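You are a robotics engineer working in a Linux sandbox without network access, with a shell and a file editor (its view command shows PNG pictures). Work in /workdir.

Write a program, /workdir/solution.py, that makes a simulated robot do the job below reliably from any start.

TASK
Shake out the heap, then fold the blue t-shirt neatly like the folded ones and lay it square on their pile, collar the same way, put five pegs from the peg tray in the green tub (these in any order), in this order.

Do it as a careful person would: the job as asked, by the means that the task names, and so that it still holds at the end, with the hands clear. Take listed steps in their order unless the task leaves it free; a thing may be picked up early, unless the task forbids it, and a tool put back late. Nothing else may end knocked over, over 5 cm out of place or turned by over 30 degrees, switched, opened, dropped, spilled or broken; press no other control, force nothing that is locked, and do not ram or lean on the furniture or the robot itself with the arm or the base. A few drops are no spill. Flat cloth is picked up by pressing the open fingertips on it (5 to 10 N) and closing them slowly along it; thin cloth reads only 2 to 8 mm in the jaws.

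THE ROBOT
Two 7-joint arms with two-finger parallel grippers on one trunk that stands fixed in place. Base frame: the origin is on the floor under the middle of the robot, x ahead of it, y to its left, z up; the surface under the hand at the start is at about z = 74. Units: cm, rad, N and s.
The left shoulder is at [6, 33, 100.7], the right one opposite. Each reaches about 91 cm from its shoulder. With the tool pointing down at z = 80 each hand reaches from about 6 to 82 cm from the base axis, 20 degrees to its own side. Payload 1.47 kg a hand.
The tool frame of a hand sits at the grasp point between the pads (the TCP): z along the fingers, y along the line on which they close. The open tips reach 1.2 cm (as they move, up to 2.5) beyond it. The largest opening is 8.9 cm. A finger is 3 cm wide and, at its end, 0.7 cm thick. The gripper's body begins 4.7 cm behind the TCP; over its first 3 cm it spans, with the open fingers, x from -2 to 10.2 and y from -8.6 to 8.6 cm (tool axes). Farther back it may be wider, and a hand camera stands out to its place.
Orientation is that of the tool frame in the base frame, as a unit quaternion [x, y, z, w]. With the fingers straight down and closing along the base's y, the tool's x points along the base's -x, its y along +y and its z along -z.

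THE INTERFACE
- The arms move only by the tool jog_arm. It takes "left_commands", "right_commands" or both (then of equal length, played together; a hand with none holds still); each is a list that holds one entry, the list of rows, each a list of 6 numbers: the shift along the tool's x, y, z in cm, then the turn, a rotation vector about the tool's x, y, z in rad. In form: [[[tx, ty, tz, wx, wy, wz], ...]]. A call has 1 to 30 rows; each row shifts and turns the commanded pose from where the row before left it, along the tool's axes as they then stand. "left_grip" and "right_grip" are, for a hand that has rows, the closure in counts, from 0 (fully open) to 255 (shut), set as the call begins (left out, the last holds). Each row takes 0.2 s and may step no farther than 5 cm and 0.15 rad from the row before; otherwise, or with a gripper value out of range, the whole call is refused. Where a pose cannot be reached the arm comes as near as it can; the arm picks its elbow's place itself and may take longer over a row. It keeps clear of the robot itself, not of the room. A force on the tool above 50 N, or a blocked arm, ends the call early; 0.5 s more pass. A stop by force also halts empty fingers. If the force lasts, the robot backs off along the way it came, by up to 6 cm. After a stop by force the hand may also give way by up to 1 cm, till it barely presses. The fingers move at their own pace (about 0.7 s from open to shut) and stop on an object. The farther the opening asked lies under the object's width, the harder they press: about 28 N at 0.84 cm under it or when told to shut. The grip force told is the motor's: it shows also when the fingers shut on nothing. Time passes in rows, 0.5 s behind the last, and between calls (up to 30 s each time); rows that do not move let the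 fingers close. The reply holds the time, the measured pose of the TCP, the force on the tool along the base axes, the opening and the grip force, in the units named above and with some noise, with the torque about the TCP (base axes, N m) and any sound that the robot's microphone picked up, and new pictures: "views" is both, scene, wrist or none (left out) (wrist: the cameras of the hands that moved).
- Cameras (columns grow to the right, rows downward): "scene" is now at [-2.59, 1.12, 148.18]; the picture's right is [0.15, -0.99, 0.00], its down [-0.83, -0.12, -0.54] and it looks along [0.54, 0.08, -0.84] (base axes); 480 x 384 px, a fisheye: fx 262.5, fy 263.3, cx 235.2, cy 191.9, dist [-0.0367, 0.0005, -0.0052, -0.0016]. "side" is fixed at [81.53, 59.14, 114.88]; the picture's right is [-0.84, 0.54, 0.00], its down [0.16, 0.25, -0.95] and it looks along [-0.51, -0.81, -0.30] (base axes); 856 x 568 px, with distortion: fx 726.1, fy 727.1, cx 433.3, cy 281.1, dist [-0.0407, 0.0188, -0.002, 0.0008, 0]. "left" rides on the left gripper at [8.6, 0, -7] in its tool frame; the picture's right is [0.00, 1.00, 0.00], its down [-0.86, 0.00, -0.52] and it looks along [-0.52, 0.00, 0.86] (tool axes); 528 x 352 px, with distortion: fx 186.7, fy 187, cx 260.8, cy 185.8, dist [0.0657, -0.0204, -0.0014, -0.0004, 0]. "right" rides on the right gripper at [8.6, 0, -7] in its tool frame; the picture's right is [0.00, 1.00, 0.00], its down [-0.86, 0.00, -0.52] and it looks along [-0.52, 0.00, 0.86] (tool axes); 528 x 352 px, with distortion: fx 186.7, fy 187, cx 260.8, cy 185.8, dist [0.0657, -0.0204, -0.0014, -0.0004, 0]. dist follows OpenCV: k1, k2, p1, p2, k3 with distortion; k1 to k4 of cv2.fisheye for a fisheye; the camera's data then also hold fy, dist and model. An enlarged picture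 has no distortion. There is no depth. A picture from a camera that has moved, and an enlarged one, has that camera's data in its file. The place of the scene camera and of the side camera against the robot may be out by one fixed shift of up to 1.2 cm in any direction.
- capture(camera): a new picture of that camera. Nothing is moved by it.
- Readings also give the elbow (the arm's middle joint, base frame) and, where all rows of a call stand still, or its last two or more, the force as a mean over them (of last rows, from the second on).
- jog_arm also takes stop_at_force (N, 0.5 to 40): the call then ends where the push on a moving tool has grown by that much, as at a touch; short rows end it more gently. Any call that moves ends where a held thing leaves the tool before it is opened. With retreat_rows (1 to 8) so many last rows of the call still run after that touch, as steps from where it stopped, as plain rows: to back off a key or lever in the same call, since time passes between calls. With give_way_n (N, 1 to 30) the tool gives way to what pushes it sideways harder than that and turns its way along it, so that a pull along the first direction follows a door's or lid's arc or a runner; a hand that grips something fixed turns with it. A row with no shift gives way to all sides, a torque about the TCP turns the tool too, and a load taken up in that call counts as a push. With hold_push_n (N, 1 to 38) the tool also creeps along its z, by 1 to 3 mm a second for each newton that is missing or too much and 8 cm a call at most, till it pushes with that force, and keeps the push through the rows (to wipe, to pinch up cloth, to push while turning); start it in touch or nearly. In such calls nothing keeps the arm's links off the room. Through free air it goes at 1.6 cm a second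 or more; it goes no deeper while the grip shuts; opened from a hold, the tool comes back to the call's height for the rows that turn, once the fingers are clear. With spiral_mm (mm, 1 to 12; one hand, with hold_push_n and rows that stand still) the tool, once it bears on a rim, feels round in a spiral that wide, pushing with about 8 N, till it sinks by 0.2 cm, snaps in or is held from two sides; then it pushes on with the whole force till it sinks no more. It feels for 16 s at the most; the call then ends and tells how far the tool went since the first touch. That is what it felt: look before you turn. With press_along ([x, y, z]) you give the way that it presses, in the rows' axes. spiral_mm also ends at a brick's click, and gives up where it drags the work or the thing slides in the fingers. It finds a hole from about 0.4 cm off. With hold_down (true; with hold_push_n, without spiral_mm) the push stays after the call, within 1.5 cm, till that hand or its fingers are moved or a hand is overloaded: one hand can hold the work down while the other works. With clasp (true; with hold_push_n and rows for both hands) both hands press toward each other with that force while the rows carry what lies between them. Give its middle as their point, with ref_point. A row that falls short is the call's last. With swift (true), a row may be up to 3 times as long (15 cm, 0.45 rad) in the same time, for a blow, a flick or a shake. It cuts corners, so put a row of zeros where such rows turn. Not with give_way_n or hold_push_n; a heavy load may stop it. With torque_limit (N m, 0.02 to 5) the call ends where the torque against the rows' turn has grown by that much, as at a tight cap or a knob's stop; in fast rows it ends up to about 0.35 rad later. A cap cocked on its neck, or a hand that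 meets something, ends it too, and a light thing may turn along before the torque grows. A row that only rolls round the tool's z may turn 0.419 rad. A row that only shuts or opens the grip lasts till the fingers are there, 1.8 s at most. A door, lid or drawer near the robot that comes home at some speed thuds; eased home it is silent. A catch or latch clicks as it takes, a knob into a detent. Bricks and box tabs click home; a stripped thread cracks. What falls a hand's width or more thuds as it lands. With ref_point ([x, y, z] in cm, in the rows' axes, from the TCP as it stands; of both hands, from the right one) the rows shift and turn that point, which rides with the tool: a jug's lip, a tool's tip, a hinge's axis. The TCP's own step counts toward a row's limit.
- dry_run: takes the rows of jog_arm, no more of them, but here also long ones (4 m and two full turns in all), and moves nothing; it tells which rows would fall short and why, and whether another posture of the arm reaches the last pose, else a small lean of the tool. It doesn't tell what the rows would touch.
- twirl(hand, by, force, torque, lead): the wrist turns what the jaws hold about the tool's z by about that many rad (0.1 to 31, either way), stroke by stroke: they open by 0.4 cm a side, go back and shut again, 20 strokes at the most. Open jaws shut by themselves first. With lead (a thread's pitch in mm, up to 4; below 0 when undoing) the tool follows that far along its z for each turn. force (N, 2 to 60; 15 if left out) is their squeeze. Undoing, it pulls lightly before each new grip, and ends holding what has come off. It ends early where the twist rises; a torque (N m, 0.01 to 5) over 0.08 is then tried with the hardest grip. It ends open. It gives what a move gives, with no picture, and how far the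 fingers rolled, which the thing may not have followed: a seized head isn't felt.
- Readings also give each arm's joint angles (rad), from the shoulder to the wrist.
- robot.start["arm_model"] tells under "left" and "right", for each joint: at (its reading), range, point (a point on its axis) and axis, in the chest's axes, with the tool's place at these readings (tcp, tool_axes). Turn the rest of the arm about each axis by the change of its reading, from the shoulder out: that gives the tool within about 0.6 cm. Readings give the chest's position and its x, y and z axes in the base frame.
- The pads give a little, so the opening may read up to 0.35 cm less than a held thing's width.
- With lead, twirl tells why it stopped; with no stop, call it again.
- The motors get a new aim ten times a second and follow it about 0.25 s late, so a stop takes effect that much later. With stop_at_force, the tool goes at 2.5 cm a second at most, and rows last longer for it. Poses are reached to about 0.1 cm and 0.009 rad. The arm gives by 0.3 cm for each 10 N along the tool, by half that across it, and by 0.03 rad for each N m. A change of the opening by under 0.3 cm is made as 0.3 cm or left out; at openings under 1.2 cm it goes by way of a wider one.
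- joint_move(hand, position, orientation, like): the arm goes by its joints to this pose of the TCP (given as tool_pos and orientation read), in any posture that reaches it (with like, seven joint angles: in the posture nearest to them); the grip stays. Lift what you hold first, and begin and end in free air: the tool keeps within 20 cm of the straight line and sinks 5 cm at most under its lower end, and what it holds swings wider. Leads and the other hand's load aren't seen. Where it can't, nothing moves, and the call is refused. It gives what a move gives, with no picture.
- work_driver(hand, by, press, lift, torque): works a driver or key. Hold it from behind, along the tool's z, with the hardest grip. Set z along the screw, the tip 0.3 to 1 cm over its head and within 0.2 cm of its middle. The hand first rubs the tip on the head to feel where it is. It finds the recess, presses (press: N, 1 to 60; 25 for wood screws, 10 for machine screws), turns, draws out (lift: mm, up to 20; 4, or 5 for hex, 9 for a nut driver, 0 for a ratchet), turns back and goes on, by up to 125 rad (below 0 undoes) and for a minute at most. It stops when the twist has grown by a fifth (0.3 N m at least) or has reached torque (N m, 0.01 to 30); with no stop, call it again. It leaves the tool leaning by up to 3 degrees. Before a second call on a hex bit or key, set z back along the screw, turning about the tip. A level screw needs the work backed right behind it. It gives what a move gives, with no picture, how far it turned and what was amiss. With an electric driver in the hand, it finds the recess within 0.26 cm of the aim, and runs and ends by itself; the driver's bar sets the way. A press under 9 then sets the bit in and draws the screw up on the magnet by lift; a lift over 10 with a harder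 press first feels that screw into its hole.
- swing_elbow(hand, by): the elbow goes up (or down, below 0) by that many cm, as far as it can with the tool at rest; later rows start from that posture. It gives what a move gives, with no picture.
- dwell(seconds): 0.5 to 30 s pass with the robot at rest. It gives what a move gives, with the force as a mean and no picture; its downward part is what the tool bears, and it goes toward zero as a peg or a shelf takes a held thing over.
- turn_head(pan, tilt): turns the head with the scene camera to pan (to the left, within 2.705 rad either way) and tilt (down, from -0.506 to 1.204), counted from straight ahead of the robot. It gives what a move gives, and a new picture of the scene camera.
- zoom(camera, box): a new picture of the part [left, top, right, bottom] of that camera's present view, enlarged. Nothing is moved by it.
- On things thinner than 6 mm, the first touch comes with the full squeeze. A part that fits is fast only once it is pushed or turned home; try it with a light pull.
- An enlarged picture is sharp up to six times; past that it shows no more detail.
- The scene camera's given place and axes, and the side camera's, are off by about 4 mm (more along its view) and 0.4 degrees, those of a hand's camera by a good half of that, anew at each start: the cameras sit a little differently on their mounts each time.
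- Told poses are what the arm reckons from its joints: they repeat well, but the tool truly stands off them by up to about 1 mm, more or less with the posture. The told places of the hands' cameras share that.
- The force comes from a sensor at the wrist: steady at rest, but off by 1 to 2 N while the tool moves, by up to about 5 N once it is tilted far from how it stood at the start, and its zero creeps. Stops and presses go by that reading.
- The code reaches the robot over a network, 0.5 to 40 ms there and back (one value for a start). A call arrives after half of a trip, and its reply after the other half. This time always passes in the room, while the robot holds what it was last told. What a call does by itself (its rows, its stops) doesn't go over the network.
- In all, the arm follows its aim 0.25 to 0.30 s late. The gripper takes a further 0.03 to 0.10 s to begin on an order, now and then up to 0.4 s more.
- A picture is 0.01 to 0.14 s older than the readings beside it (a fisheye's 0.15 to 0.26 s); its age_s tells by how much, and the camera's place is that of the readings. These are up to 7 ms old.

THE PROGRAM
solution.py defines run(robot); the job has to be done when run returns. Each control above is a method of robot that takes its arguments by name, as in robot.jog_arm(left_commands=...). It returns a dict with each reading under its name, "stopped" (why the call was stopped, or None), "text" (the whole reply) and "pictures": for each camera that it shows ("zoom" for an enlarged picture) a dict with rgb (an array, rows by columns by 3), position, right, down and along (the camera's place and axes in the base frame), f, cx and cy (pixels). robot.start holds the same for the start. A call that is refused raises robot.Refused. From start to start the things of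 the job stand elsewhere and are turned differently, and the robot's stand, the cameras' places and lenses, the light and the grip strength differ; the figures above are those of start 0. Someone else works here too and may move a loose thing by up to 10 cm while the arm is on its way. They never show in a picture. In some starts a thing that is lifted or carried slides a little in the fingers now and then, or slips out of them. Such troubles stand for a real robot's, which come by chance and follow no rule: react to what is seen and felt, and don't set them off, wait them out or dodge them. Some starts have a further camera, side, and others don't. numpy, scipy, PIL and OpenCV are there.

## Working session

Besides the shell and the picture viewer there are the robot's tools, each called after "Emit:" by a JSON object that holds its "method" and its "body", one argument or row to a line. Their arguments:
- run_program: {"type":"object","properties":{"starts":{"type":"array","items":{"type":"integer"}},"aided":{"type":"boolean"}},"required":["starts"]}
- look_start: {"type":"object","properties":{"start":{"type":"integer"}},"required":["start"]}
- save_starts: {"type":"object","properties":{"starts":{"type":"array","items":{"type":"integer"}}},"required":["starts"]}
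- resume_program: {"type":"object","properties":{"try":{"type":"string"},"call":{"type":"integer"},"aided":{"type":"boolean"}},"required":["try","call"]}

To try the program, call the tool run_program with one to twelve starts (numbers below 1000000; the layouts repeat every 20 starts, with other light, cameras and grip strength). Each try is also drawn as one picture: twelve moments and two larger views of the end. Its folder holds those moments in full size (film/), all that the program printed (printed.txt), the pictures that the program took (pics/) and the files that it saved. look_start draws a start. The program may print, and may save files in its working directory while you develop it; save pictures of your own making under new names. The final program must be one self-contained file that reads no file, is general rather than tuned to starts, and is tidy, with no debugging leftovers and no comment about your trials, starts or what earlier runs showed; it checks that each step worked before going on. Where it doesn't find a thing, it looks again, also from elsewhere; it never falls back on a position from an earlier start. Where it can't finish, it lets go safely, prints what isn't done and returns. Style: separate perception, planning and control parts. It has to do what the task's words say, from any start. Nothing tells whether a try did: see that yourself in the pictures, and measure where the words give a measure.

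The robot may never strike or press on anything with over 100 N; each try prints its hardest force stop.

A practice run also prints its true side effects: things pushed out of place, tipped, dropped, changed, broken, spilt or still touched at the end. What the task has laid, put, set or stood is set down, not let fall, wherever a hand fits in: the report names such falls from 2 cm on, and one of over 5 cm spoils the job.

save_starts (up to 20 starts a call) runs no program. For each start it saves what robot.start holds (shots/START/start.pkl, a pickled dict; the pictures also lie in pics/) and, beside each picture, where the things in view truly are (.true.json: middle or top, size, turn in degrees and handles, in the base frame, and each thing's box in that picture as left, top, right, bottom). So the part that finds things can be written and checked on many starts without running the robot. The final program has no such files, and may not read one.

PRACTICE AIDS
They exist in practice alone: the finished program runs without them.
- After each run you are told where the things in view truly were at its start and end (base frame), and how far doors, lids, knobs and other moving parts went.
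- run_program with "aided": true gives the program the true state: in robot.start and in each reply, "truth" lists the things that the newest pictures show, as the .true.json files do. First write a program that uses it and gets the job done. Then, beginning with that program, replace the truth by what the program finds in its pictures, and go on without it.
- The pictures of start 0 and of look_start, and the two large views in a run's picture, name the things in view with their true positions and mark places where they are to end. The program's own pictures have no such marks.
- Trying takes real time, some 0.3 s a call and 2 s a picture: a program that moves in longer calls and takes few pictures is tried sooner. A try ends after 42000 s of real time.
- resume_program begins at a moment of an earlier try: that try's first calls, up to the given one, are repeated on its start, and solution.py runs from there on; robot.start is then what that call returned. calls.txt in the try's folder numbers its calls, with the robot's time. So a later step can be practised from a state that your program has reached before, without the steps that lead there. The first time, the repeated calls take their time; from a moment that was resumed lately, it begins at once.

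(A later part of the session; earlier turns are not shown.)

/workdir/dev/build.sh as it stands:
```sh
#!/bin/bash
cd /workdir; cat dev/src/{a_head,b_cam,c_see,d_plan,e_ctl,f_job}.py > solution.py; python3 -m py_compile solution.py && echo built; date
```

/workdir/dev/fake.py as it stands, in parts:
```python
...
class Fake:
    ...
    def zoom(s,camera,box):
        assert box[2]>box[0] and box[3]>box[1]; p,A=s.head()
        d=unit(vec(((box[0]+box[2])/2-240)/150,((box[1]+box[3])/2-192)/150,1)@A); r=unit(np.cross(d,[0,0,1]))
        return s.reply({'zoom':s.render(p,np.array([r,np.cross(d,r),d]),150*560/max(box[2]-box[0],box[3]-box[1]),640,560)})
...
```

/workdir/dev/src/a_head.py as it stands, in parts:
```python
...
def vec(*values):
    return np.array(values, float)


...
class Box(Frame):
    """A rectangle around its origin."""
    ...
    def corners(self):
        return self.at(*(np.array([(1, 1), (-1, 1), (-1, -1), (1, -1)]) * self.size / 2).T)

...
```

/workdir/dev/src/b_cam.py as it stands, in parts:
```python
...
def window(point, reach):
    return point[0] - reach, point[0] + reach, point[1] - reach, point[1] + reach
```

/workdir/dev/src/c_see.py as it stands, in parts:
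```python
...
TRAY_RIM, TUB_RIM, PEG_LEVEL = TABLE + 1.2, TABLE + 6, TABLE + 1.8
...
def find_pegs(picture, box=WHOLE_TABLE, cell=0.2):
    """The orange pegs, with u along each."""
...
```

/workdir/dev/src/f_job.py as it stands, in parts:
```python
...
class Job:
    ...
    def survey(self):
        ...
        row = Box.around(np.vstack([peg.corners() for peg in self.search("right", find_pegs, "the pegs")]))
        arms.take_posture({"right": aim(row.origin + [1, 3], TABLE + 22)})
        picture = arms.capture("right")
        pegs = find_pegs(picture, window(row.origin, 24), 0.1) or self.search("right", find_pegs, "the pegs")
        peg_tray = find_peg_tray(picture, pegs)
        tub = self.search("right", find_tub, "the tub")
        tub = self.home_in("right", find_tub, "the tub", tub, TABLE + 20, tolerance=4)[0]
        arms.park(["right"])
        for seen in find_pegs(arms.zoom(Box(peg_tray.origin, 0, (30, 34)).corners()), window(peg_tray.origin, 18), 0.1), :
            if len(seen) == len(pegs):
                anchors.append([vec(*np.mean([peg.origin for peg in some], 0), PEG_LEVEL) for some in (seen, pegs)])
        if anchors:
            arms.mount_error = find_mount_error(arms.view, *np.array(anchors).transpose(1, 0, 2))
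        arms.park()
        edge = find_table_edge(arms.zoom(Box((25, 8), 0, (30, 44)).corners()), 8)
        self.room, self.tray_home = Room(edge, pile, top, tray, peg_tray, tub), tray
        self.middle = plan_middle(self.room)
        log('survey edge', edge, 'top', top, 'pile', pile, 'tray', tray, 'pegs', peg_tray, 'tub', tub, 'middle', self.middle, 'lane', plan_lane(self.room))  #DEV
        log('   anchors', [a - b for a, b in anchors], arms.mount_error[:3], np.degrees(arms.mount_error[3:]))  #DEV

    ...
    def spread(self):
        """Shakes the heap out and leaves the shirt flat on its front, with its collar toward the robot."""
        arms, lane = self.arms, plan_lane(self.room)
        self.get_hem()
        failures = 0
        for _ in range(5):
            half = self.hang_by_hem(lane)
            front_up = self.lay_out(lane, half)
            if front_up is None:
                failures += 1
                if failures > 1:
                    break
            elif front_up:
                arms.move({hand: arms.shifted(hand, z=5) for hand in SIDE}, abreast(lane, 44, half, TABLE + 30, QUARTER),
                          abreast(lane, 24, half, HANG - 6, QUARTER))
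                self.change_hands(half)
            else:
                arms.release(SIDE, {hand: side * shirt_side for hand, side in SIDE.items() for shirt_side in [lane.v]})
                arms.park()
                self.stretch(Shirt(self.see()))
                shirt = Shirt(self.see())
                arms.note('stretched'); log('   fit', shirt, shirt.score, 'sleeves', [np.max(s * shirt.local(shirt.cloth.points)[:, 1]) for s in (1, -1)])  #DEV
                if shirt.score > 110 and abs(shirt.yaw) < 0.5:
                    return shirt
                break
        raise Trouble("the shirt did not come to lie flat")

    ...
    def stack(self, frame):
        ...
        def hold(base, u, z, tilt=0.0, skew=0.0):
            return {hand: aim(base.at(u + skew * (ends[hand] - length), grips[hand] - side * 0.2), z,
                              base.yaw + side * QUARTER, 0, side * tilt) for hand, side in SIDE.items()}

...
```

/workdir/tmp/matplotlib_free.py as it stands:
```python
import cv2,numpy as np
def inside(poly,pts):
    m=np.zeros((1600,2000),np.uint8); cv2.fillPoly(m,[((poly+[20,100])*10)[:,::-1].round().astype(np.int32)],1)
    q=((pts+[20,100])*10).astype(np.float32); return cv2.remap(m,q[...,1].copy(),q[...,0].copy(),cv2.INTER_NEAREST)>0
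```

```bash
cd /workdir; sed -i 's/base.yaw + side \* QUARTER, 0, side \* tilt)/base.yaw + side * QUARTER, 0, -side * tilt)/; s/arms.release(SIDE, {hand: side \* shirt_side for hand, side in SIDE.items() for shirt_side in \[lane.v\]})/arms.release(SIDE, {hand: side * lane.v for hand, side in SIDE.items()})/' dev/src/f_job.py
python3 - <<'EOF'
s=open('/workdir/dev/src/f_job.py').read()
old=s[s.index("        for seen in find_pegs(arms.zoom(Box(peg_tray"):s.index("        if anchors:")]
new='''        seen = find_pegs(arms.zoom(Box(peg_tray.origin, 0, (30, 34)).corners()), window(peg_tray.origin, 18), 0.1)
        if len(seen) == len(pegs):
            anchors.append([vec(*np.mean([peg.origin for peg in some], 0), PEG_LEVEL) for some in (seen, pegs)])
'''
open('/workdir/dev/src/f_job.py','w').write(s.replace(old,new))
EOF
dev/build.sh; python3 dev/fake.py swap 2>&1 | cut -c1-230 | sed -n 25,50p
```

```text
built
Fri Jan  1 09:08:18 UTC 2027
[74 124.6s 8] laid L [78.  26.2 79. ] 0.5 [ 0. -0.  0.] R [ 78.  -15.7  79. ] 0.5 [-0.  0. -0.] j1j3 [-0. -0.] [0.5 0.7]
   fit <[99.8  9.8] 179.9 > 120.0 hem True shoulders False False
   pinch [['left', array([33.1, 32. ]), -135.13, 0.0, 0.07], ['right', array([ 33.1, -12. ]), 134.87, 0.0, -0.07]]
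[82 135.5s 9] shut L [33.1 32.  74.6] 0.5 [ 0.  -2.4 -0. ] R [ 33.1 -12.   74.6] 0.5 [-0.   2.4  0. ] j1j3 [ 0. -0.] [0.3 0.3]
   span 42.6 pull 0.0 slack 0.0
   span 44.2 pull 0.0 slack 0.0
   span 45.8 pull 0.0 slack 0.0
   span 47.4 pull 2.24 slack 0.0
[90 149.5s 9] hem hang L [ 45.5  26.3 143.5] 0.5 [ 0.  -0.5 -0. ] R [ 45.5 -20.3 143.5] 0.5 [-0.   0.5  0. ] j1j3 [ 0. -0.] [0.3 0.3]
[93 158.7s 9] hem lay L [90.2 26.3 76.6] 0.5 [-0.  -4.5 -0. ] R [ 90.2 -20.3  76.6] 0.5 [0.  4.5 0. ] j1j3 [ 0. -0.] [0.3 0.3]
   fit <[22.2  2.9] 0.1 > 184.5 neck 1.0 shoulders True True
   FACING 0.04 truth front None
[98 175.2s 10] sideways L [76.1 -7.  76.4] 0.5 [-4.5  0.  -0. ] R [29.5 -7.  76.4] 0.5 [ 4.5 -0.   0. ] j1j3 [ 0. -0.] [0.3 0.3]
   fit <[41.7 73.9] -89.7 > 117.0 hem True
TROUBLE the hem's corners can't be reached
[104 182.9s 11] trouble L [ 42.  48. 102.] 2.44 [ -0.  -31.2  -0. ] R [ 42. -32. 102.] 2.44 [ 0.  31.2  0. ] j1j3 [-0.2 -0.2] [0. 0.]
   pinch [['left', array([63.3,  7.6]), 25.45, 0.0, 0.07]]
[111 190.4s 12] shut L [63.3  7.6 74.6] 0.5 [-3.8 -7.   4.9] R [ 42. -32. 102.] 3.03 [ 3.8  7.  -4.9] j1j3 [0.3 0.2] [0. 0.]
[113 197.6s 13] hang L [ 43.    9.2 152. ] 0.5 [ -0.3 -12.1 -14.7] R [ 42. -32. 102.] 3.03 [ 0.3 12.1 14.7] j1j3 [0.3 0.2] [0. 0.]
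[115 205.0s 13] trailed L [76.  15.2 79. ] 0.5 [ -9.4 -13.    6.3] R [ 42. -32. 102.] 3.03 [ 9.4 13.  -6.3] j1j3 [0.3 0.2] [0. 0.]
   pinch [['right', array([26.3, 12. ]), -6.53, 0.0, -0.07]]
[120 211.8s 13] shut L [76.  15.2 79. ] 0.5 [-7.2 -0.5 -0.6] R [26.3 12.  74.6] 0.5 [7.2 0.5 0.6] j1j3 [0.3 0.2] [0.5 0.7]
[125 222.9s 13] hang L [ 42.  48. 102.] 2.44 [  0.3 -15.   16. ] R [ 43.    1.2 152. ] 0.5 [ -0.3  15.  -16. ] j1j3 [-0.2 -0.2] [0.5 0.7]
[126 229.4s 13] trailed L [ 42.  48. 102.] 2.44 [ 10.5 -16.3  -7.1] R [76.  -4.8 79. ] 0.5 [-10.5  16.3   7.1] j1j3 [-0.2 -0.2] [0.5 0.7]
   pinch [['left', array([29.6, 15.8]), 10.85, 0.0, 0.07]]
[131 236.2s 14] shut L [29.6 15.8 74.6] 0.5 [ 7.2 -3.2  0.7] R [76.  -4.8 79. ] 0.5 [-7.2  3.2 -0.7] j1j3 [0.3 0.3] [0.5 0.7]
```

Emit:
{"method": "run_program", "body": {
  "starts": [0,1,2,3,4,5,6,7,8,9,10,11],
  "aided": true
}}

```text
start 0: the program ran to its end; ended at 433 s after 213 calls; force stops 0; side effects: none; picture: runs/028_start0/film.png
truly, at the start (base frame, cm): blue t-shirt middle [56.3, 10.1, 78.4], its own corners (two of the hem, then the upper outer ends) [[65.8, 11.0, 74.5], [55.3, 8.3, 74.2], [64.3, 22.8, 75.1], [63.3, 4.2, 74.1]], the middle of its top edge [45.4, 13.3, 74.5], 12% lying open; peg middle [40.6, -37.0, 75.3], turned -94.0 degrees; tub top [56.5, -30.6, 74.4], turned -90.0 degrees; peg middle [40.5, -25.0, 75.3], turned -84.0 degrees; peg middle [42.2, -33.0, 75.3], turned -86.0 degrees; peg middle [41.3, -29.0, 75.3], turned -93.0 degrees; peg middle [41.4, -41.0, 75.3], turned -87.0 degrees; peg tray middle [41.4, -33.0, 74.6], turned -89.0 degrees; green tub middle [56.5, -30.6, 77.0], turned -90.0 degrees
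truly, at the end (base frame, cm): blue t-shirt middle [59.7, 10.3, 74.6], its own corners (two of the hem, then the upper outer ends) [[94.3, 33.2, 74.6], [92.7, -12.3, 74.2], [45.7, -19.8, 74.6], [46.7, 38.7, 75.9]], the middle of its top edge [32.9, 10.5, 74.2], 89% lying open; peg middle [40.6, -37.0, 75.3], turned -94.0 degrees; tub top [56.5, -30.6, 74.4], turned -90.0 degrees; peg middle [40.5, -25.0, 75.3], turned -84.0 degrees; peg middle [42.2, -33.0, 75.3], turned -86.0 degrees; peg middle [41.3, -29.0, 75.3], turned -93.0 degrees; peg middle [41.4, -41.0, 75.3], turned -87.0 degrees; folded t-shirt middle [49.2, 58.9, 77.4], turned -93.0 degrees; peg tray middle [41.4, -33.0, 74.6], turned -89.0 degrees; folded t-shirt middle [50.5, 58.7, 75.4], turned -94.0 degrees; green tub middle [56.5, -30.6, 77.0], turned -90.0 degrees; linen tray middle [49.6, 59.0, 74.6], turned -93.0 degrees
Not done: the shirt is not on the pile and the pegs are not in the tub, as the shirt did not come to lie flat

start 1: the program ran to its end; ended at 184 s after 96 calls; force stops 0; side effects: none; picture: runs/028_start1/film.png
truly, at the start (base frame, cm): blue t-shirt middle [54.7, 19.7, 78.4], its own corners (two of the hem, then the upper outer ends) [[45.2, 18.8, 74.5], [55.7, 21.5, 74.2], [46.7, 7.0, 75.1], [47.7, 25.7, 74.1]], the middle of its top edge [65.6, 16.5, 74.5], 12% lying open; peg middle [35.5, -28.1, 75.3], turned -92.0 degrees; tub top [55.8, -22.6, 74.4], turned -76.0 degrees; peg middle [34.3, -44.0, 75.3], turned -95.0 degrees; peg middle [36.1, -36.2, 75.3], turned -94.0 degrees; peg middle [34.0, -40.0, 75.3], turned -102.0 degrees; peg middle [35.8, -32.1, 75.3], turned -101.0 degrees; green tub middle [55.8, -22.6, 77.0],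 turned -76.0 degrees; peg tray middle [35.3, -36.1, 74.6], turned -97.0 degrees
truly, at the end (base frame, cm): blue t-shirt middle [49.4, 18.5, 76.4], its own corners (two of the hem, then the upper outer ends) [[33.8, 24.3, 74.2], [26.3, 20.0, 71.6], [41.7, 14.6, 74.1], [72.4, 16.5, 74.7]], the middle of its top edge [67.9, 19.7, 75.2], 25% lying open; peg middle [35.5, -28.1, 75.3], turned -92.0 degrees; tub top [55.8, -22.6, 74.4], turned -76.0 degrees; peg middle [34.3, -44.0, 75.3], turned -95.0 degrees; peg middle [36.1, -36.2, 75.3], turned -94.0 degrees; peg middle [34.0, -40.0, 75.3], turned -102.0 degrees; peg middle [35.8, -32.1, 75.3], turned -101.0 degrees; peg tray middle [35.3, -36.1, 74.6], turned -97.0 degrees; green tub middle [55.8, -22.6, 77.0], turned -76.0 degrees; folded t-shirt middle [60.9, 62.4, 77.4], turned -88.0 degrees; folded t-shirt middle [62.1, 62.8, 75.4], turned -89.0 degrees; linen tray middle [61.3, 62.5, 74.6], turned -89.0 degrees
Not done: the shirt is not on the pile and the pegs are not in the tub, as a place was out of reach

start 2: the program ran to its end; ended at 417 s after 206 calls; force stops 0; side effects: none; picture: runs/028_start2/film.png
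truly, at the start (base frame, cm): blue t-shirt middle [54.7, 19.7, 78.4], its own corners (two of the hem, then the upper outer ends) [[45.2, 18.8, 74.5], [55.7, 21.5, 74.2], [46.7, 7.0, 75.1], [47.7, 25.6, 74.1]], the middle of its top edge [65.6, 16.5, 74.5], 12% lying open; peg middle [37.7, -27.6, 75.3], turned -82.0 degrees; tub top [53.8, -26.7, 74.4], turned -91.0 degrees; peg middle [35.4, -19.7, 75.3], turned -80.0 degrees; peg middle [37.6, -35.6, 75.3], turned -83.0 degrees; peg middle [36.6, -23.7, 75.3], turned -89.0 degrees; peg middle [36.5, -31.7, 75.3], turned -90.0 degrees; peg tray middle [36.9, -27.6, 74.6], turned -85.0 degrees; green tub middle [53.8, -26.7, 77.0], turned -91.0 degrees
truly, at the end (base frame, cm): blue t-shirt middle [52.5, 17.4, 76.5], its own corners (two of the hem, then the upper outer ends) [[62.5, 15.1, 74.2], [76.8, 17.5, 74.4], [47.2, 15.9, 76.2], [36.5, 14.6, 74.1]], the middle of its top edge [33.7, 11.7, 74.3], 22% lying open; peg middle [37.7, -27.6, 75.3], turned -82.0 degrees; tub top [53.8, -26.7, 74.4], turned -91.0 degrees; peg middle [35.4, -19.7, 75.3], turned -80.0 degrees; peg middle [37.6, -35.6, 75.3], turned -83.0 degrees; peg middle [36.6, -23.7, 75.3], turned -89.0 degrees; peg middle [36.5, -31.7, 75.3], turned -90.0 degrees; peg tray middle [36.9, -27.6, 74.6], turned -85.0 degrees; green tub middle [53.8, -26.7, 77.0], turned -91.0 degrees; folded t-shirt middle [51.1, 62.9, 77.4], turned -92.0 degrees; folded t-shirt middle [52.4, 62.8, 75.4], turned -93.0 degrees; linen tray middle [51.5, 63.0, 74.6], turned -93.0 degrees
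Not done: the shirt is not on the pile and the pegs are not in the tub, as a place was out of reach

start 3: the program ran to its end; ended at 235 s after 125 calls; force stops 0; side effects: none; picture: runs/028_start3/film.png
truly, at the start (base frame, cm): blue t-shirt middle [54.7, 4.7, 78.4], its own corners (two of the hem, then the upper outer ends) [[45.2, 3.8, 74.5], [55.7, 6.5, 74.2], [46.7, -8.0, 75.1], [47.7, 10.6, 74.1]], the middle of its top edge [65.6, 1.5, 74.5], 12% lying open; peg middle [38.4, -34.8, 75.3], turned 98.0 degrees; tub top [61.2, -34.2, 74.4], turned -84.0 degrees; peg middle [39.5, -42.8, 75.3], turned 99.0 degrees; peg middle [41.2, -46.5, 75.3], turned 108.0 degrees; peg middle [37.8, -39.1, 75.3], turned 106.0 degrees; peg middle [36.7, -31.1, 75.3], turned 105.0 degrees; peg tray middle [38.6, -38.9, 74.6], turned 103.0 degrees; green tub middle [61.2, -34.2, 77.0], turned -84.0 degrees
truly, at the end (base frame, cm): blue t-shirt middle [57.5, 2.0, 74.8], its own corners (two of the hem, then the upper outer ends) [[86.0, 21.7, 76.0], [87.9, -17.5, 74.7], [41.1, -30.3, 76.7], [41.9, 33.2, 78.5]], the middle of its top edge [32.3, 2.2, 74.2], 82% lying open; peg middle [38.4, -34.8, 75.3], turned 98.0 degrees; tub top [61.2, -34.5, 74.4], turned -83.0 degrees; peg middle [39.5, -42.8, 75.3], turned 99.0 degrees; peg middle [41.2, -46.5, 75.3], turned 108.0 degrees; peg middle [37.8, -39.1, 75.3], turned 106.0 degrees; peg middle [36.7, -31.1, 75.3], turned 105.0 degrees; folded t-shirt middle [57.4, 47.5, 77.4], turned -85.0 degrees; peg tray middle [38.6, -38.9, 74.6], turned 103.0 degrees; folded t-shirt middle [58.6, 48.2, 75.4], turned -86.0 degrees; linen tray middle [57.9, 47.6, 74.6], turned -86.0 degrees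; green tub middle [61.2, -34.5, 77.0], turned -83.0 degrees
Not done: the shirt is not on the pile and the pegs are not in the tub, as the shirt did not come to lie flat

start 4: the program ran to its end; ended at 293 s after 155 calls; force stops 0; side effects: none; picture: runs/028_start4/film.png
truly, at the start (base frame, cm): blue t-shirt middle [56.3, 15.2, 78.4], its own corners (two of the hem, then the upper outer ends) [[65.8, 16.1, 74.5], [55.3, 13.3, 74.2], [64.3, 27.8, 75.1], [63.3, 9.2, 74.1]], the middle of its top edge [45.4, 18.3, 74.5], 12% lying open; peg middle [40.8, -26.9, 75.3], turned -85.0 degrees; tub top [57.5, -28.2, 74.4], turned -84.0 degrees; peg middle [39.9, -22.9, 75.3], turned -92.0 degrees; peg middle [40.3, -34.9, 75.3], turned -86.0 degrees; peg middle [39.3, -31.0, 75.3], turned -93.0 degrees; peg middle [39.0, -19.0, 75.3], turned -83.0 degrees; peg tray middle [40.0, -26.9, 74.6], turned -88.0 degrees; green tub middle [57.5, -28.2, 77.0], turned -84.0 degrees
truly, at the end (base frame, cm): blue t-shirt middle [57.2, 17.4, 74.7], its own corners (two of the hem, then the upper outer ends) [[91.2, 34.2, 75.4], [83.0, -9.1, 76.2], [35.3, -13.5, 75.9], [48.9, 46.9, 78.4]], the middle of its top edge [30.7, 22.0, 74.2], 84% lying open; peg middle [40.8, -26.9, 75.3], turned -85.0 degrees; tub top [57.5, -28.2, 74.4], turned -84.0 degrees; peg middle [39.9, -22.9, 75.3], turned -92.0 degrees; peg middle [40.3, -34.9, 75.3], turned -86.0 degrees; peg middle [39.3, -31.0, 75.3], turned -93.0 degrees; peg middle [39.0, -19.0, 75.3], turned -83.0 degrees; peg tray middle [40.0, -26.9, 74.6], turned -88.0 degrees; folded t-shirt middle [48.8, 62.5, 77.4], turned -87.0 degrees; green tub middle [57.5, -28.2, 77.0], turned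 -84.0 degrees; folded t-shirt middle [50.0, 62.9, 75.4], turned -88.0 degrees; linen tray middle [49.2, 62.5, 74.6], turned -87.0 degrees
Not done: the shirt is not on the pile and the pegs are not in the tub, as the shirt did not come to lie flat

start 5: the program ran to its end; ended at 509 s after 236 calls; force stops 0; side effects: none; picture: runs/028_start5/film.png
truly, at the start (base frame, cm): blue t-shirt middle [49.7, 14.7, 78.4], its own corners (two of the hem, then the upper outer ends) [[40.2, 13.8, 74.5], [50.7, 16.5, 74.2], [41.7, 2.0, 75.1], [42.7, 20.6, 74.1]], the middle of its top edge [60.6, 11.5, 74.5], 12% lying open; peg middle [33.9, -28.7, 75.3], turned 91.0 degrees; tub top [51.7, -33.4, 74.4], turned -92.0 degrees; peg middle [34.5, -44.7, 75.3], turned 94.0 degrees; peg middle [33.7, -40.7, 75.3], turned 85.0 degrees; peg middle [33.0, -36.7, 75.3], turned 92.0 degrees; peg middle [34.6, -32.7, 75.3], turned 84.0 degrees; peg tray middle [33.8, -36.7, 74.6], turned 89.0 degrees; green tub middle [51.7, -33.4, 77.0], turned -92.0 degrees
truly, at the end (base frame, cm): blue t-shirt middle [71.8, 0.3, 75.9], its own corners (two of the hem, then the upper outer ends) [[57.2, 24.0, 74.4], [73.2, 25.5, 75.4], [79.2, -20.9, 77.9], [68.4, -9.7, 75.2]], the middle of its top edge [66.3, -12.6, 78.2], 31% lying open; peg middle [33.9, -28.7, 75.3], turned 91.0 degrees; tub top [51.7, -33.4, 74.4], turned -92.0 degrees; peg middle [34.5, -44.7, 75.3], turned 94.0 degrees; peg middle [33.7, -40.7, 75.3], turned 85.0 degrees; peg middle [33.0, -36.7, 75.3], turned 92.0 degrees; peg middle [34.6, -32.7, 75.3], turned 84.0 degrees; folded t-shirt middle [47.1, 58.5, 77.4], turned -95.0 degrees; green tub middle [51.7, -33.4, 77.0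], turned -92.0 degrees; folded t-shirt middle [48.4, 58.0, 75.4], turned -95.0 degrees; peg tray middle [33.8, -36.7, 74.6], turned 89.0 degrees; linen tray middle [47.6, 58.5, 74.6], turned -95.0 degrees
Not done: the shirt is not on the pile and the pegs are not in the tub, as the shirt's hem did not come out

start 6: the program ran to its end; ended at 475 s after 232 calls; force stops 0; side effects: none; picture: runs/028_start6/film.png
truly, at the start (base frame, cm): blue t-shirt middle [51.3, 5.2, 78.4], its own corners (two of the hem, then the upper outer ends) [[60.8, 6.1, 74.5], [50.3, 3.3, 74.2], [59.3, 17.8, 75.1], [58.3, -0.8, 74.1]], the middle of its top edge [40.4, 8.3, 74.5], 12% lying open; peg middle [33.0, -31.1, 75.3], turned 81.0 degrees; tub top [52.6, -37.7, 74.4], turned -86.0 degrees; peg middle [32.9, -39.2, 75.3], turned 83.0 degrees; peg middle [33.0, -35.1, 75.3], turned 74.0 degrees; peg middle [35.4, -23.4, 75.3], turned 80.0 degrees; peg middle [35.4, -27.5, 75.3], turned 73.0 degrees; peg tray middle [33.8, -31.2, 74.6], turned 78.0 degrees; green tub middle [52.6, -37.7, 77.0], turned -86.0 degrees
truly, at the end (base frame, cm): blue t-shirt middle [58.0, 4.4, 76.6], its own corners (two of the hem, then the upper outer ends) [[53.6, 6.8, 78.8], [56.9, -25.4, 74.2], [63.0, -4.6, 76.1], [65.0, 26.5, 78.5]], the middle of its top edge [45.3, 19.6, 74.2], 26% lying open; peg middle [33.0, -31.1, 75.3], turned 81.0 degrees; tub top [52.6, -37.7, 74.4], turned -86.0 degrees; peg middle [32.9, -39.2, 75.3], turned 83.0 degrees; peg middle [33.0, -35.1, 75.3], turned 74.0 degrees; peg middle [35.4, -23.4, 75.3], turned 80.0 degrees; peg middle [35.4, -27.5, 75.3], turned 73.0 degrees; folded t-shirt middle [47.5, 54.6, 77.4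], turned -90.0 degrees; folded t-shirt middle [48.8, 54.8, 75.4], turned -91.0 degrees; green tub middle [52.6, -37.7, 77.0], turned -86.0 degrees; peg tray middle [33.8, -31.2, 74.6], turned 78.0 degrees; linen tray middle [47.9, 54.7, 74.6], turned -90.0 degrees
Not done: the shirt is not on the pile and the pegs are not in the tub, as the shirt's hem did not come out

start 7: the program ran to its end; ended at 244 s after 122 calls; force stops 1, the hardest at 53 N; side effects: none; picture: runs/028_start7/film.png
truly, at the start (base frame, cm): blue t-shirt middle [51.3, 5.2, 78.4], its own corners (two of the hem, then the upper outer ends) [[60.8, 6.1, 74.5], [50.3, 3.3, 74.2], [59.3, 17.8, 75.1], [58.3, -0.8, 74.1]], the middle of its top edge [40.4, 8.3, 74.5], 12% lying open; peg middle [32.7, -45.8, 75.3], turned -84.0 degrees; tub top [49.8, -33.6, 74.4], turned -105.0 degrees; peg middle [31.6, -41.8, 75.3], turned -91.0 degrees; peg middle [30.9, -29.9, 75.3], turned -81.0 degrees; peg middle [33.0, -37.7, 75.3], turned -83.0 degrees; peg middle [31.9, -33.8, 75.3], turned -90.0 degrees; green tub middle [49.8, -33.6, 77.0], turned -105.0 degrees; peg tray middle [32.2, -37.8, 74.6], turned -86.0 degrees; laundry basket middle [77.0, -50.5, 78.0], turned -92.0 degrees
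truly, at the end (base frame, cm): blue t-shirt middle [56.1, 5.6, 74.5], its own corners (two of the hem, then the upper outer ends) [[87.5, 26.5, 76.8], [90.2, -14.7, 76.7], [41.7, -17.7, 74.6], [36.1, 33.2, 75.8]], the middle of its top edge [24.8, 4.1, 74.2], 91% lying open; peg middle [32.7, -45.8, 75.3], turned -84.0 degrees; tub top [49.8, -33.6, 74.4], turned -105.0 degrees; peg middle [31.6, -41.8, 75.3], turned -91.0 degrees; peg middle [30.9, -29.9, 75.3], turned -81.0 degrees; peg middle [33.0, -37.7, 75.3], turned -83.0 degrees; peg middle [31.9, -33.8, 75.3], turned -90.0 degrees; folded t-shirt middle [50.9, 52.7, 77.4], turned -88.0 degrees; green tub middle [49.8, -33.6, 77.0], turned -105.0 degrees; folded t-shirt middle [52.1, 53.1, 75.4], turned -88.0 degrees; linen tray middle [51.4, 52.7, 74.6], turned -88.0 degrees; peg tray middle [32.2, -37.8, 74.6], turned -86.0 degrees
Not done: the shirt is not on the pile and the pegs are not in the tub, as a hand was stopped on its way: stopped in row 4 (left hand): the force on the tool passed its limit at 53 N (the readings are from after the stop); the commanded pose is now the measured one

start 8: the program ran to its end; ended at 538 s after 244 calls; force stops 0; side effects: none; picture: runs/028_start8/film.png
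truly, at the start (base frame, cm): blue t-shirt middle [56.3, 10.2, 78.4], its own corners (two of the hem, then the upper outer ends) [[65.8, 11.1, 74.5], [55.3, 8.3, 74.2], [64.3, 22.8, 75.1], [63.3, 4.2, 74.1]], the middle of its top edge [45.4, 13.3, 74.5], 12% lying open; peg middle [41.1, -33.0, 75.3], turned -88.0 degrees; tub top [59.4, -32.5, 74.4], turned -83.0 degrees; peg middle [40.4, -29.0, 75.3], turned -95.0 degrees; peg middle [39.7, -25.0, 75.3], turned -86.0 degrees; peg middle [40.2, -41.0, 75.3], turned -89.0 degrees; peg middle [39.5, -37.0, 75.3], turned -96.0 degrees; peg tray middle [40.3, -33.0, 74.6], turned -91.0 degrees; green tub middle [59.4, -32.5, 77.0], turned -83.0 degrees
truly, at the end (base frame, cm): blue t-shirt middle [75.2, 18.6, 75.6], its own corners (two of the hem, then the upper outer ends) [[76.2, -12.8, 76.5], [60.7, 15.4, 75.8], [82.6, 27.9, 77.0], [58.9, 13.3, 74.1]], the middle of its top edge [65.8, 38.4, 76.1], 37% lying open; peg middle [41.1, -33.0, 75.3], turned -88.0 degrees; tub top [59.4, -32.5, 74.4], turned -83.0 degrees; peg middle [40.4, -29.0, 75.3], turned -95.0 degrees; peg middle [39.7, -25.0, 75.3], turned -86.0 degrees; peg middle [40.2, -41.0, 75.3], turned -89.0 degrees; peg middle [39.5, -37.0, 75.3], turned -96.0 degrees; folded t-shirt middle [49.1, 58.8, 77.4], turned -94.0 degrees; peg tray middle [40.3, -33.0, 74.6], turned -91.0 degrees; folded t-shirt middle [50.4, 58.5, 75.4], turned -95.0 degrees; linen tray middle [49.6, 58.9, 74.6], turned -94.0 degrees; green tub middle [59.4, -32.5, 77.0], turned -83.0 degrees
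Not done: the shirt is not on the pile and the pegs are not in the tub, as the shirt's hem did not come out

start 9: the program ran to its end; ended at 174 s after 93 calls; force stops 0; side effects: none; picture: runs/028_start9/film.png
truly, at the start (base frame, cm): blue t-shirt middle [56.3, 15.2, 78.4], its own corners (two of the hem, then the upper outer ends) [[65.8, 16.1, 74.5], [55.3, 13.3, 74.2], [64.3, 27.8, 75.1], [63.3, 9.2, 74.1]], the middle of its top edge [45.4, 18.3, 74.5], 12% lying open; peg middle [39.9, -36.3, 75.3], turned -76.0 degrees; tub top [56.7, -28.6, 74.4], turned -89.0 degrees; peg middle [39.0, -28.3, 75.3], turned -75.0 degrees; peg middle [37.4, -24.6, 75.3], turned -82.0 degrees; peg middle [38.2, -32.6, 75.3], turned -83.0 degrees; peg middle [35.8, -20.8, 75.3], turned -73.0 degrees; peg tray middle [38.2, -28.5, 74.6], turned -78.0 degrees; green tub middle [56.7, -28.6, 77.0], turned -89.0 degrees
truly, at the end (base frame, cm): blue t-shirt middle [49.8, 18.4, 76.7], its own corners (two of the hem, then the upper outer ends) [[45.7, 14.3, 74.1], [47.3, 10.1, 74.2], [69.9, 12.7, 75.9], [34.1, 21.5, 74.1]], the middle of its top edge [51.7, 13.7, 77.2], 19% lying open; peg middle [39.9, -36.3, 75.3], turned -76.0 degrees; tub top [56.7, -28.6, 74.4], turned -89.0 degrees; peg middle [39.0, -28.3, 75.3], turned -75.0 degrees; peg middle [37.4, -24.6, 75.3], turned -82.0 degrees; peg middle [38.2, -32.6, 75.3], turned -83.0 degrees; peg middle [35.8, -20.8, 75.3], turned -73.0 degrees; peg tray middle [38.2, -28.5, 74.6], turned -78.0 degrees; folded t-shirt middle [50.4, 63.0, 77.4], turned -96.0 degrees; green tub middle [56.7, -28.6, 77.0], turned -89.0 degrees; folded t-shirt middle [51.7, 62.4, 75.4], turned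 -97.0 degrees; linen tray middle [50.9, 63.0, 74.6], turned -96.0 degrees
Not done: the shirt is not on the pile and the pegs are not in the tub, as a place was out of reach

start 10: the program ran to its end; ended at 523 s after 252 calls; force stops 0; side effects: ts shirt is still touched; picture: runs/028_start10/film.png
truly, at the start (base frame, cm): blue t-shirt middle [49.7, 14.7, 78.4], its own corners (two of the hem, then the upper outer ends) [[40.2, 13.8, 74.5], [50.7, 16.5, 74.2], [41.7, 2.0, 75.1], [42.7, 20.6, 74.1]], the middle of its top edge [60.6, 11.5, 74.5], 12% lying open; peg middle [34.1, -40.5, 75.3], turned -90.0 degrees; tub top [52.4, -30.8, 74.4], turned -91.0 degrees; peg middle [35.2, -32.5, 75.3], turned -89.0 degrees; peg middle [33.4, -36.5, 75.3], turned -97.0 degrees; peg middle [34.6, -28.5, 75.3], turned -96.0 degrees; peg middle [33.9, -24.5, 75.3], turned -87.0 degrees; green tub middle [52.4, -30.8, 77.0], turned -91.0 degrees; peg tray middle [34.4, -32.5, 74.6], turned -92.0 degrees
truly, at the end (base frame, cm): blue t-shirt middle [45.0, 8.3, 75.1], its own corners (two of the hem, then the upper outer ends) [[37.4, 27.3, 79.8], [47.4, -8.1, 77.0], [39.0, -20.3, 76.7], [32.4, 35.9, 75.8]], the middle of its top edge [26.4, 5.8, 74.2], 51% lying open; peg middle [34.1, -40.5, 75.3], turned -90.0 degrees; tub top [52.4, -30.8, 74.4], turned -91.0 degrees; peg middle [35.2, -32.5, 75.3], turned -89.0 degrees; peg middle [33.4, -36.5, 75.3], turned -97.0 degrees; peg middle [34.6, -28.5, 75.3], turned -96.0 degrees; peg middle [33.9, -24.5, 75.3], turned -87.0 degrees; green tub middle [52.4, -30.8, 77.0], turned -91.0 degrees; peg tray middle [34.4, -32.5, 74.6], turned -92.0 degrees; folded t-shirt middle [43.7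, 58.0, 77.4], turned -85.0 degrees; folded t-shirt middle [44.8, 58.8, 75.4], turned -85.0 degrees; linen tray middle [44.1, 58.1, 74.6], turned -85.0 degrees; laundry basket middle [78.6, -40.7, 78.0], turned -80.0 degrees
Traceback (most recent call last):
  File "solution.py", line 1493, in run
    amiss = job.shirt()
  File "solution.py", line 1479, in shirt
    self.stack(self.fold(self.spread()))
               ~~~~~~~~~^^^^^^^^^^^^^^^
  File "solution.py", line 1273, in fold
    frame = self.fold_across(shirt, length)
  File "solution.py", line 1241, in fold_across
    self.turn_over(flap)
    ~~~~~~~~~~~~~~^^^^^^
  File "solution.py", line 1210, in turn_over
    arms.move(*[flap.aims(-0.3, 0.6), flap.aims(0.15, 0.85), flap.aims(-0.55, 0.5)] * again,
               ~~~~~~~~~~~~~~~~~~~~~~~~~~~~~~~~~~~~~~~~~~~~~~~~~~~~~~~~~~~~~~~~~~~~~^~~~~~~
TypeError: can't multiply sequence by non-int of type 'numpy.bool'

start 11: the program ran to its end; ended at 369 s after 182 calls; force stops 0; side effects: none; picture: runs/028_start11/film.png
truly, at the start (base frame, cm): blue t-shirt middle [54.7, 4.7, 78.4], its own corners (two of the hem, then the upper outer ends) [[45.2, 3.8, 74.5], [55.7, 6.5, 74.2], [46.7, -8.0, 75.1], [47.7, 10.7, 74.1]], the middle of its top edge [65.6, 1.5, 74.5], 12% lying open; peg middle [36.7, -58.8, 75.3], turned 89.0 degrees; tub top [55.1, -38.9, 74.4], turned -87.0 degrees; peg middle [37.9, -46.9, 75.3], turned 79.0 degrees; peg middle [36.3, -54.8, 75.3], turned 80.0 degrees; peg middle [35.9, -50.7, 75.3], turned 87.0 degrees; peg middle [37.5, -42.8, 75.3], turned 86.0 degrees; peg tray middle [36.7, -50.8, 74.6], turned 84.0 degrees; green tub middle [55.1, -38.9, 77.0], turned -87.0 degrees
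truly, at the end (base frame, cm): blue t-shirt middle [61.3, -1.5, 74.5], its own corners (two of the hem, then the upper outer ends) [[91.0, 23.7, 74.2], [96.6, -19.9, 74.2], [43.1, -27.9, 75.9], [42.7, 23.6, 74.1]], the middle of its top edge [32.6, -4.7, 74.2], 87% lying open; peg middle [36.7, -58.8, 75.3], turned 89.0 degrees; tub top [55.3, -38.9, 74.4], turned -88.0 degrees; peg middle [37.9, -46.9, 75.3], turned 79.0 degrees; peg middle [36.3, -54.8, 75.3], turned 80.0 degrees; peg middle [35.9, -50.7, 75.3], turned 87.0 degrees; peg middle [37.5, -42.8, 75.3], turned 86.0 degrees; folded t-shirt middle [57.9, 47.6, 77.4], turned -86.0 degrees; green tub middle [55.3, -38.9, 77.0], turned -88.0 degrees; folded t-shirt middle [59.0, 48.3, 75.4], turned -86.0 degrees; linen tray middle [58.3, 47.6, 74.6], turned -86.0 degrees; peg tray middle [36.7, -50.8, 74.6], turned 84.0 degrees
Not done: the shirt is not on the pile and the pegs are not in the tub, as the shirt did not come to lie flat
```

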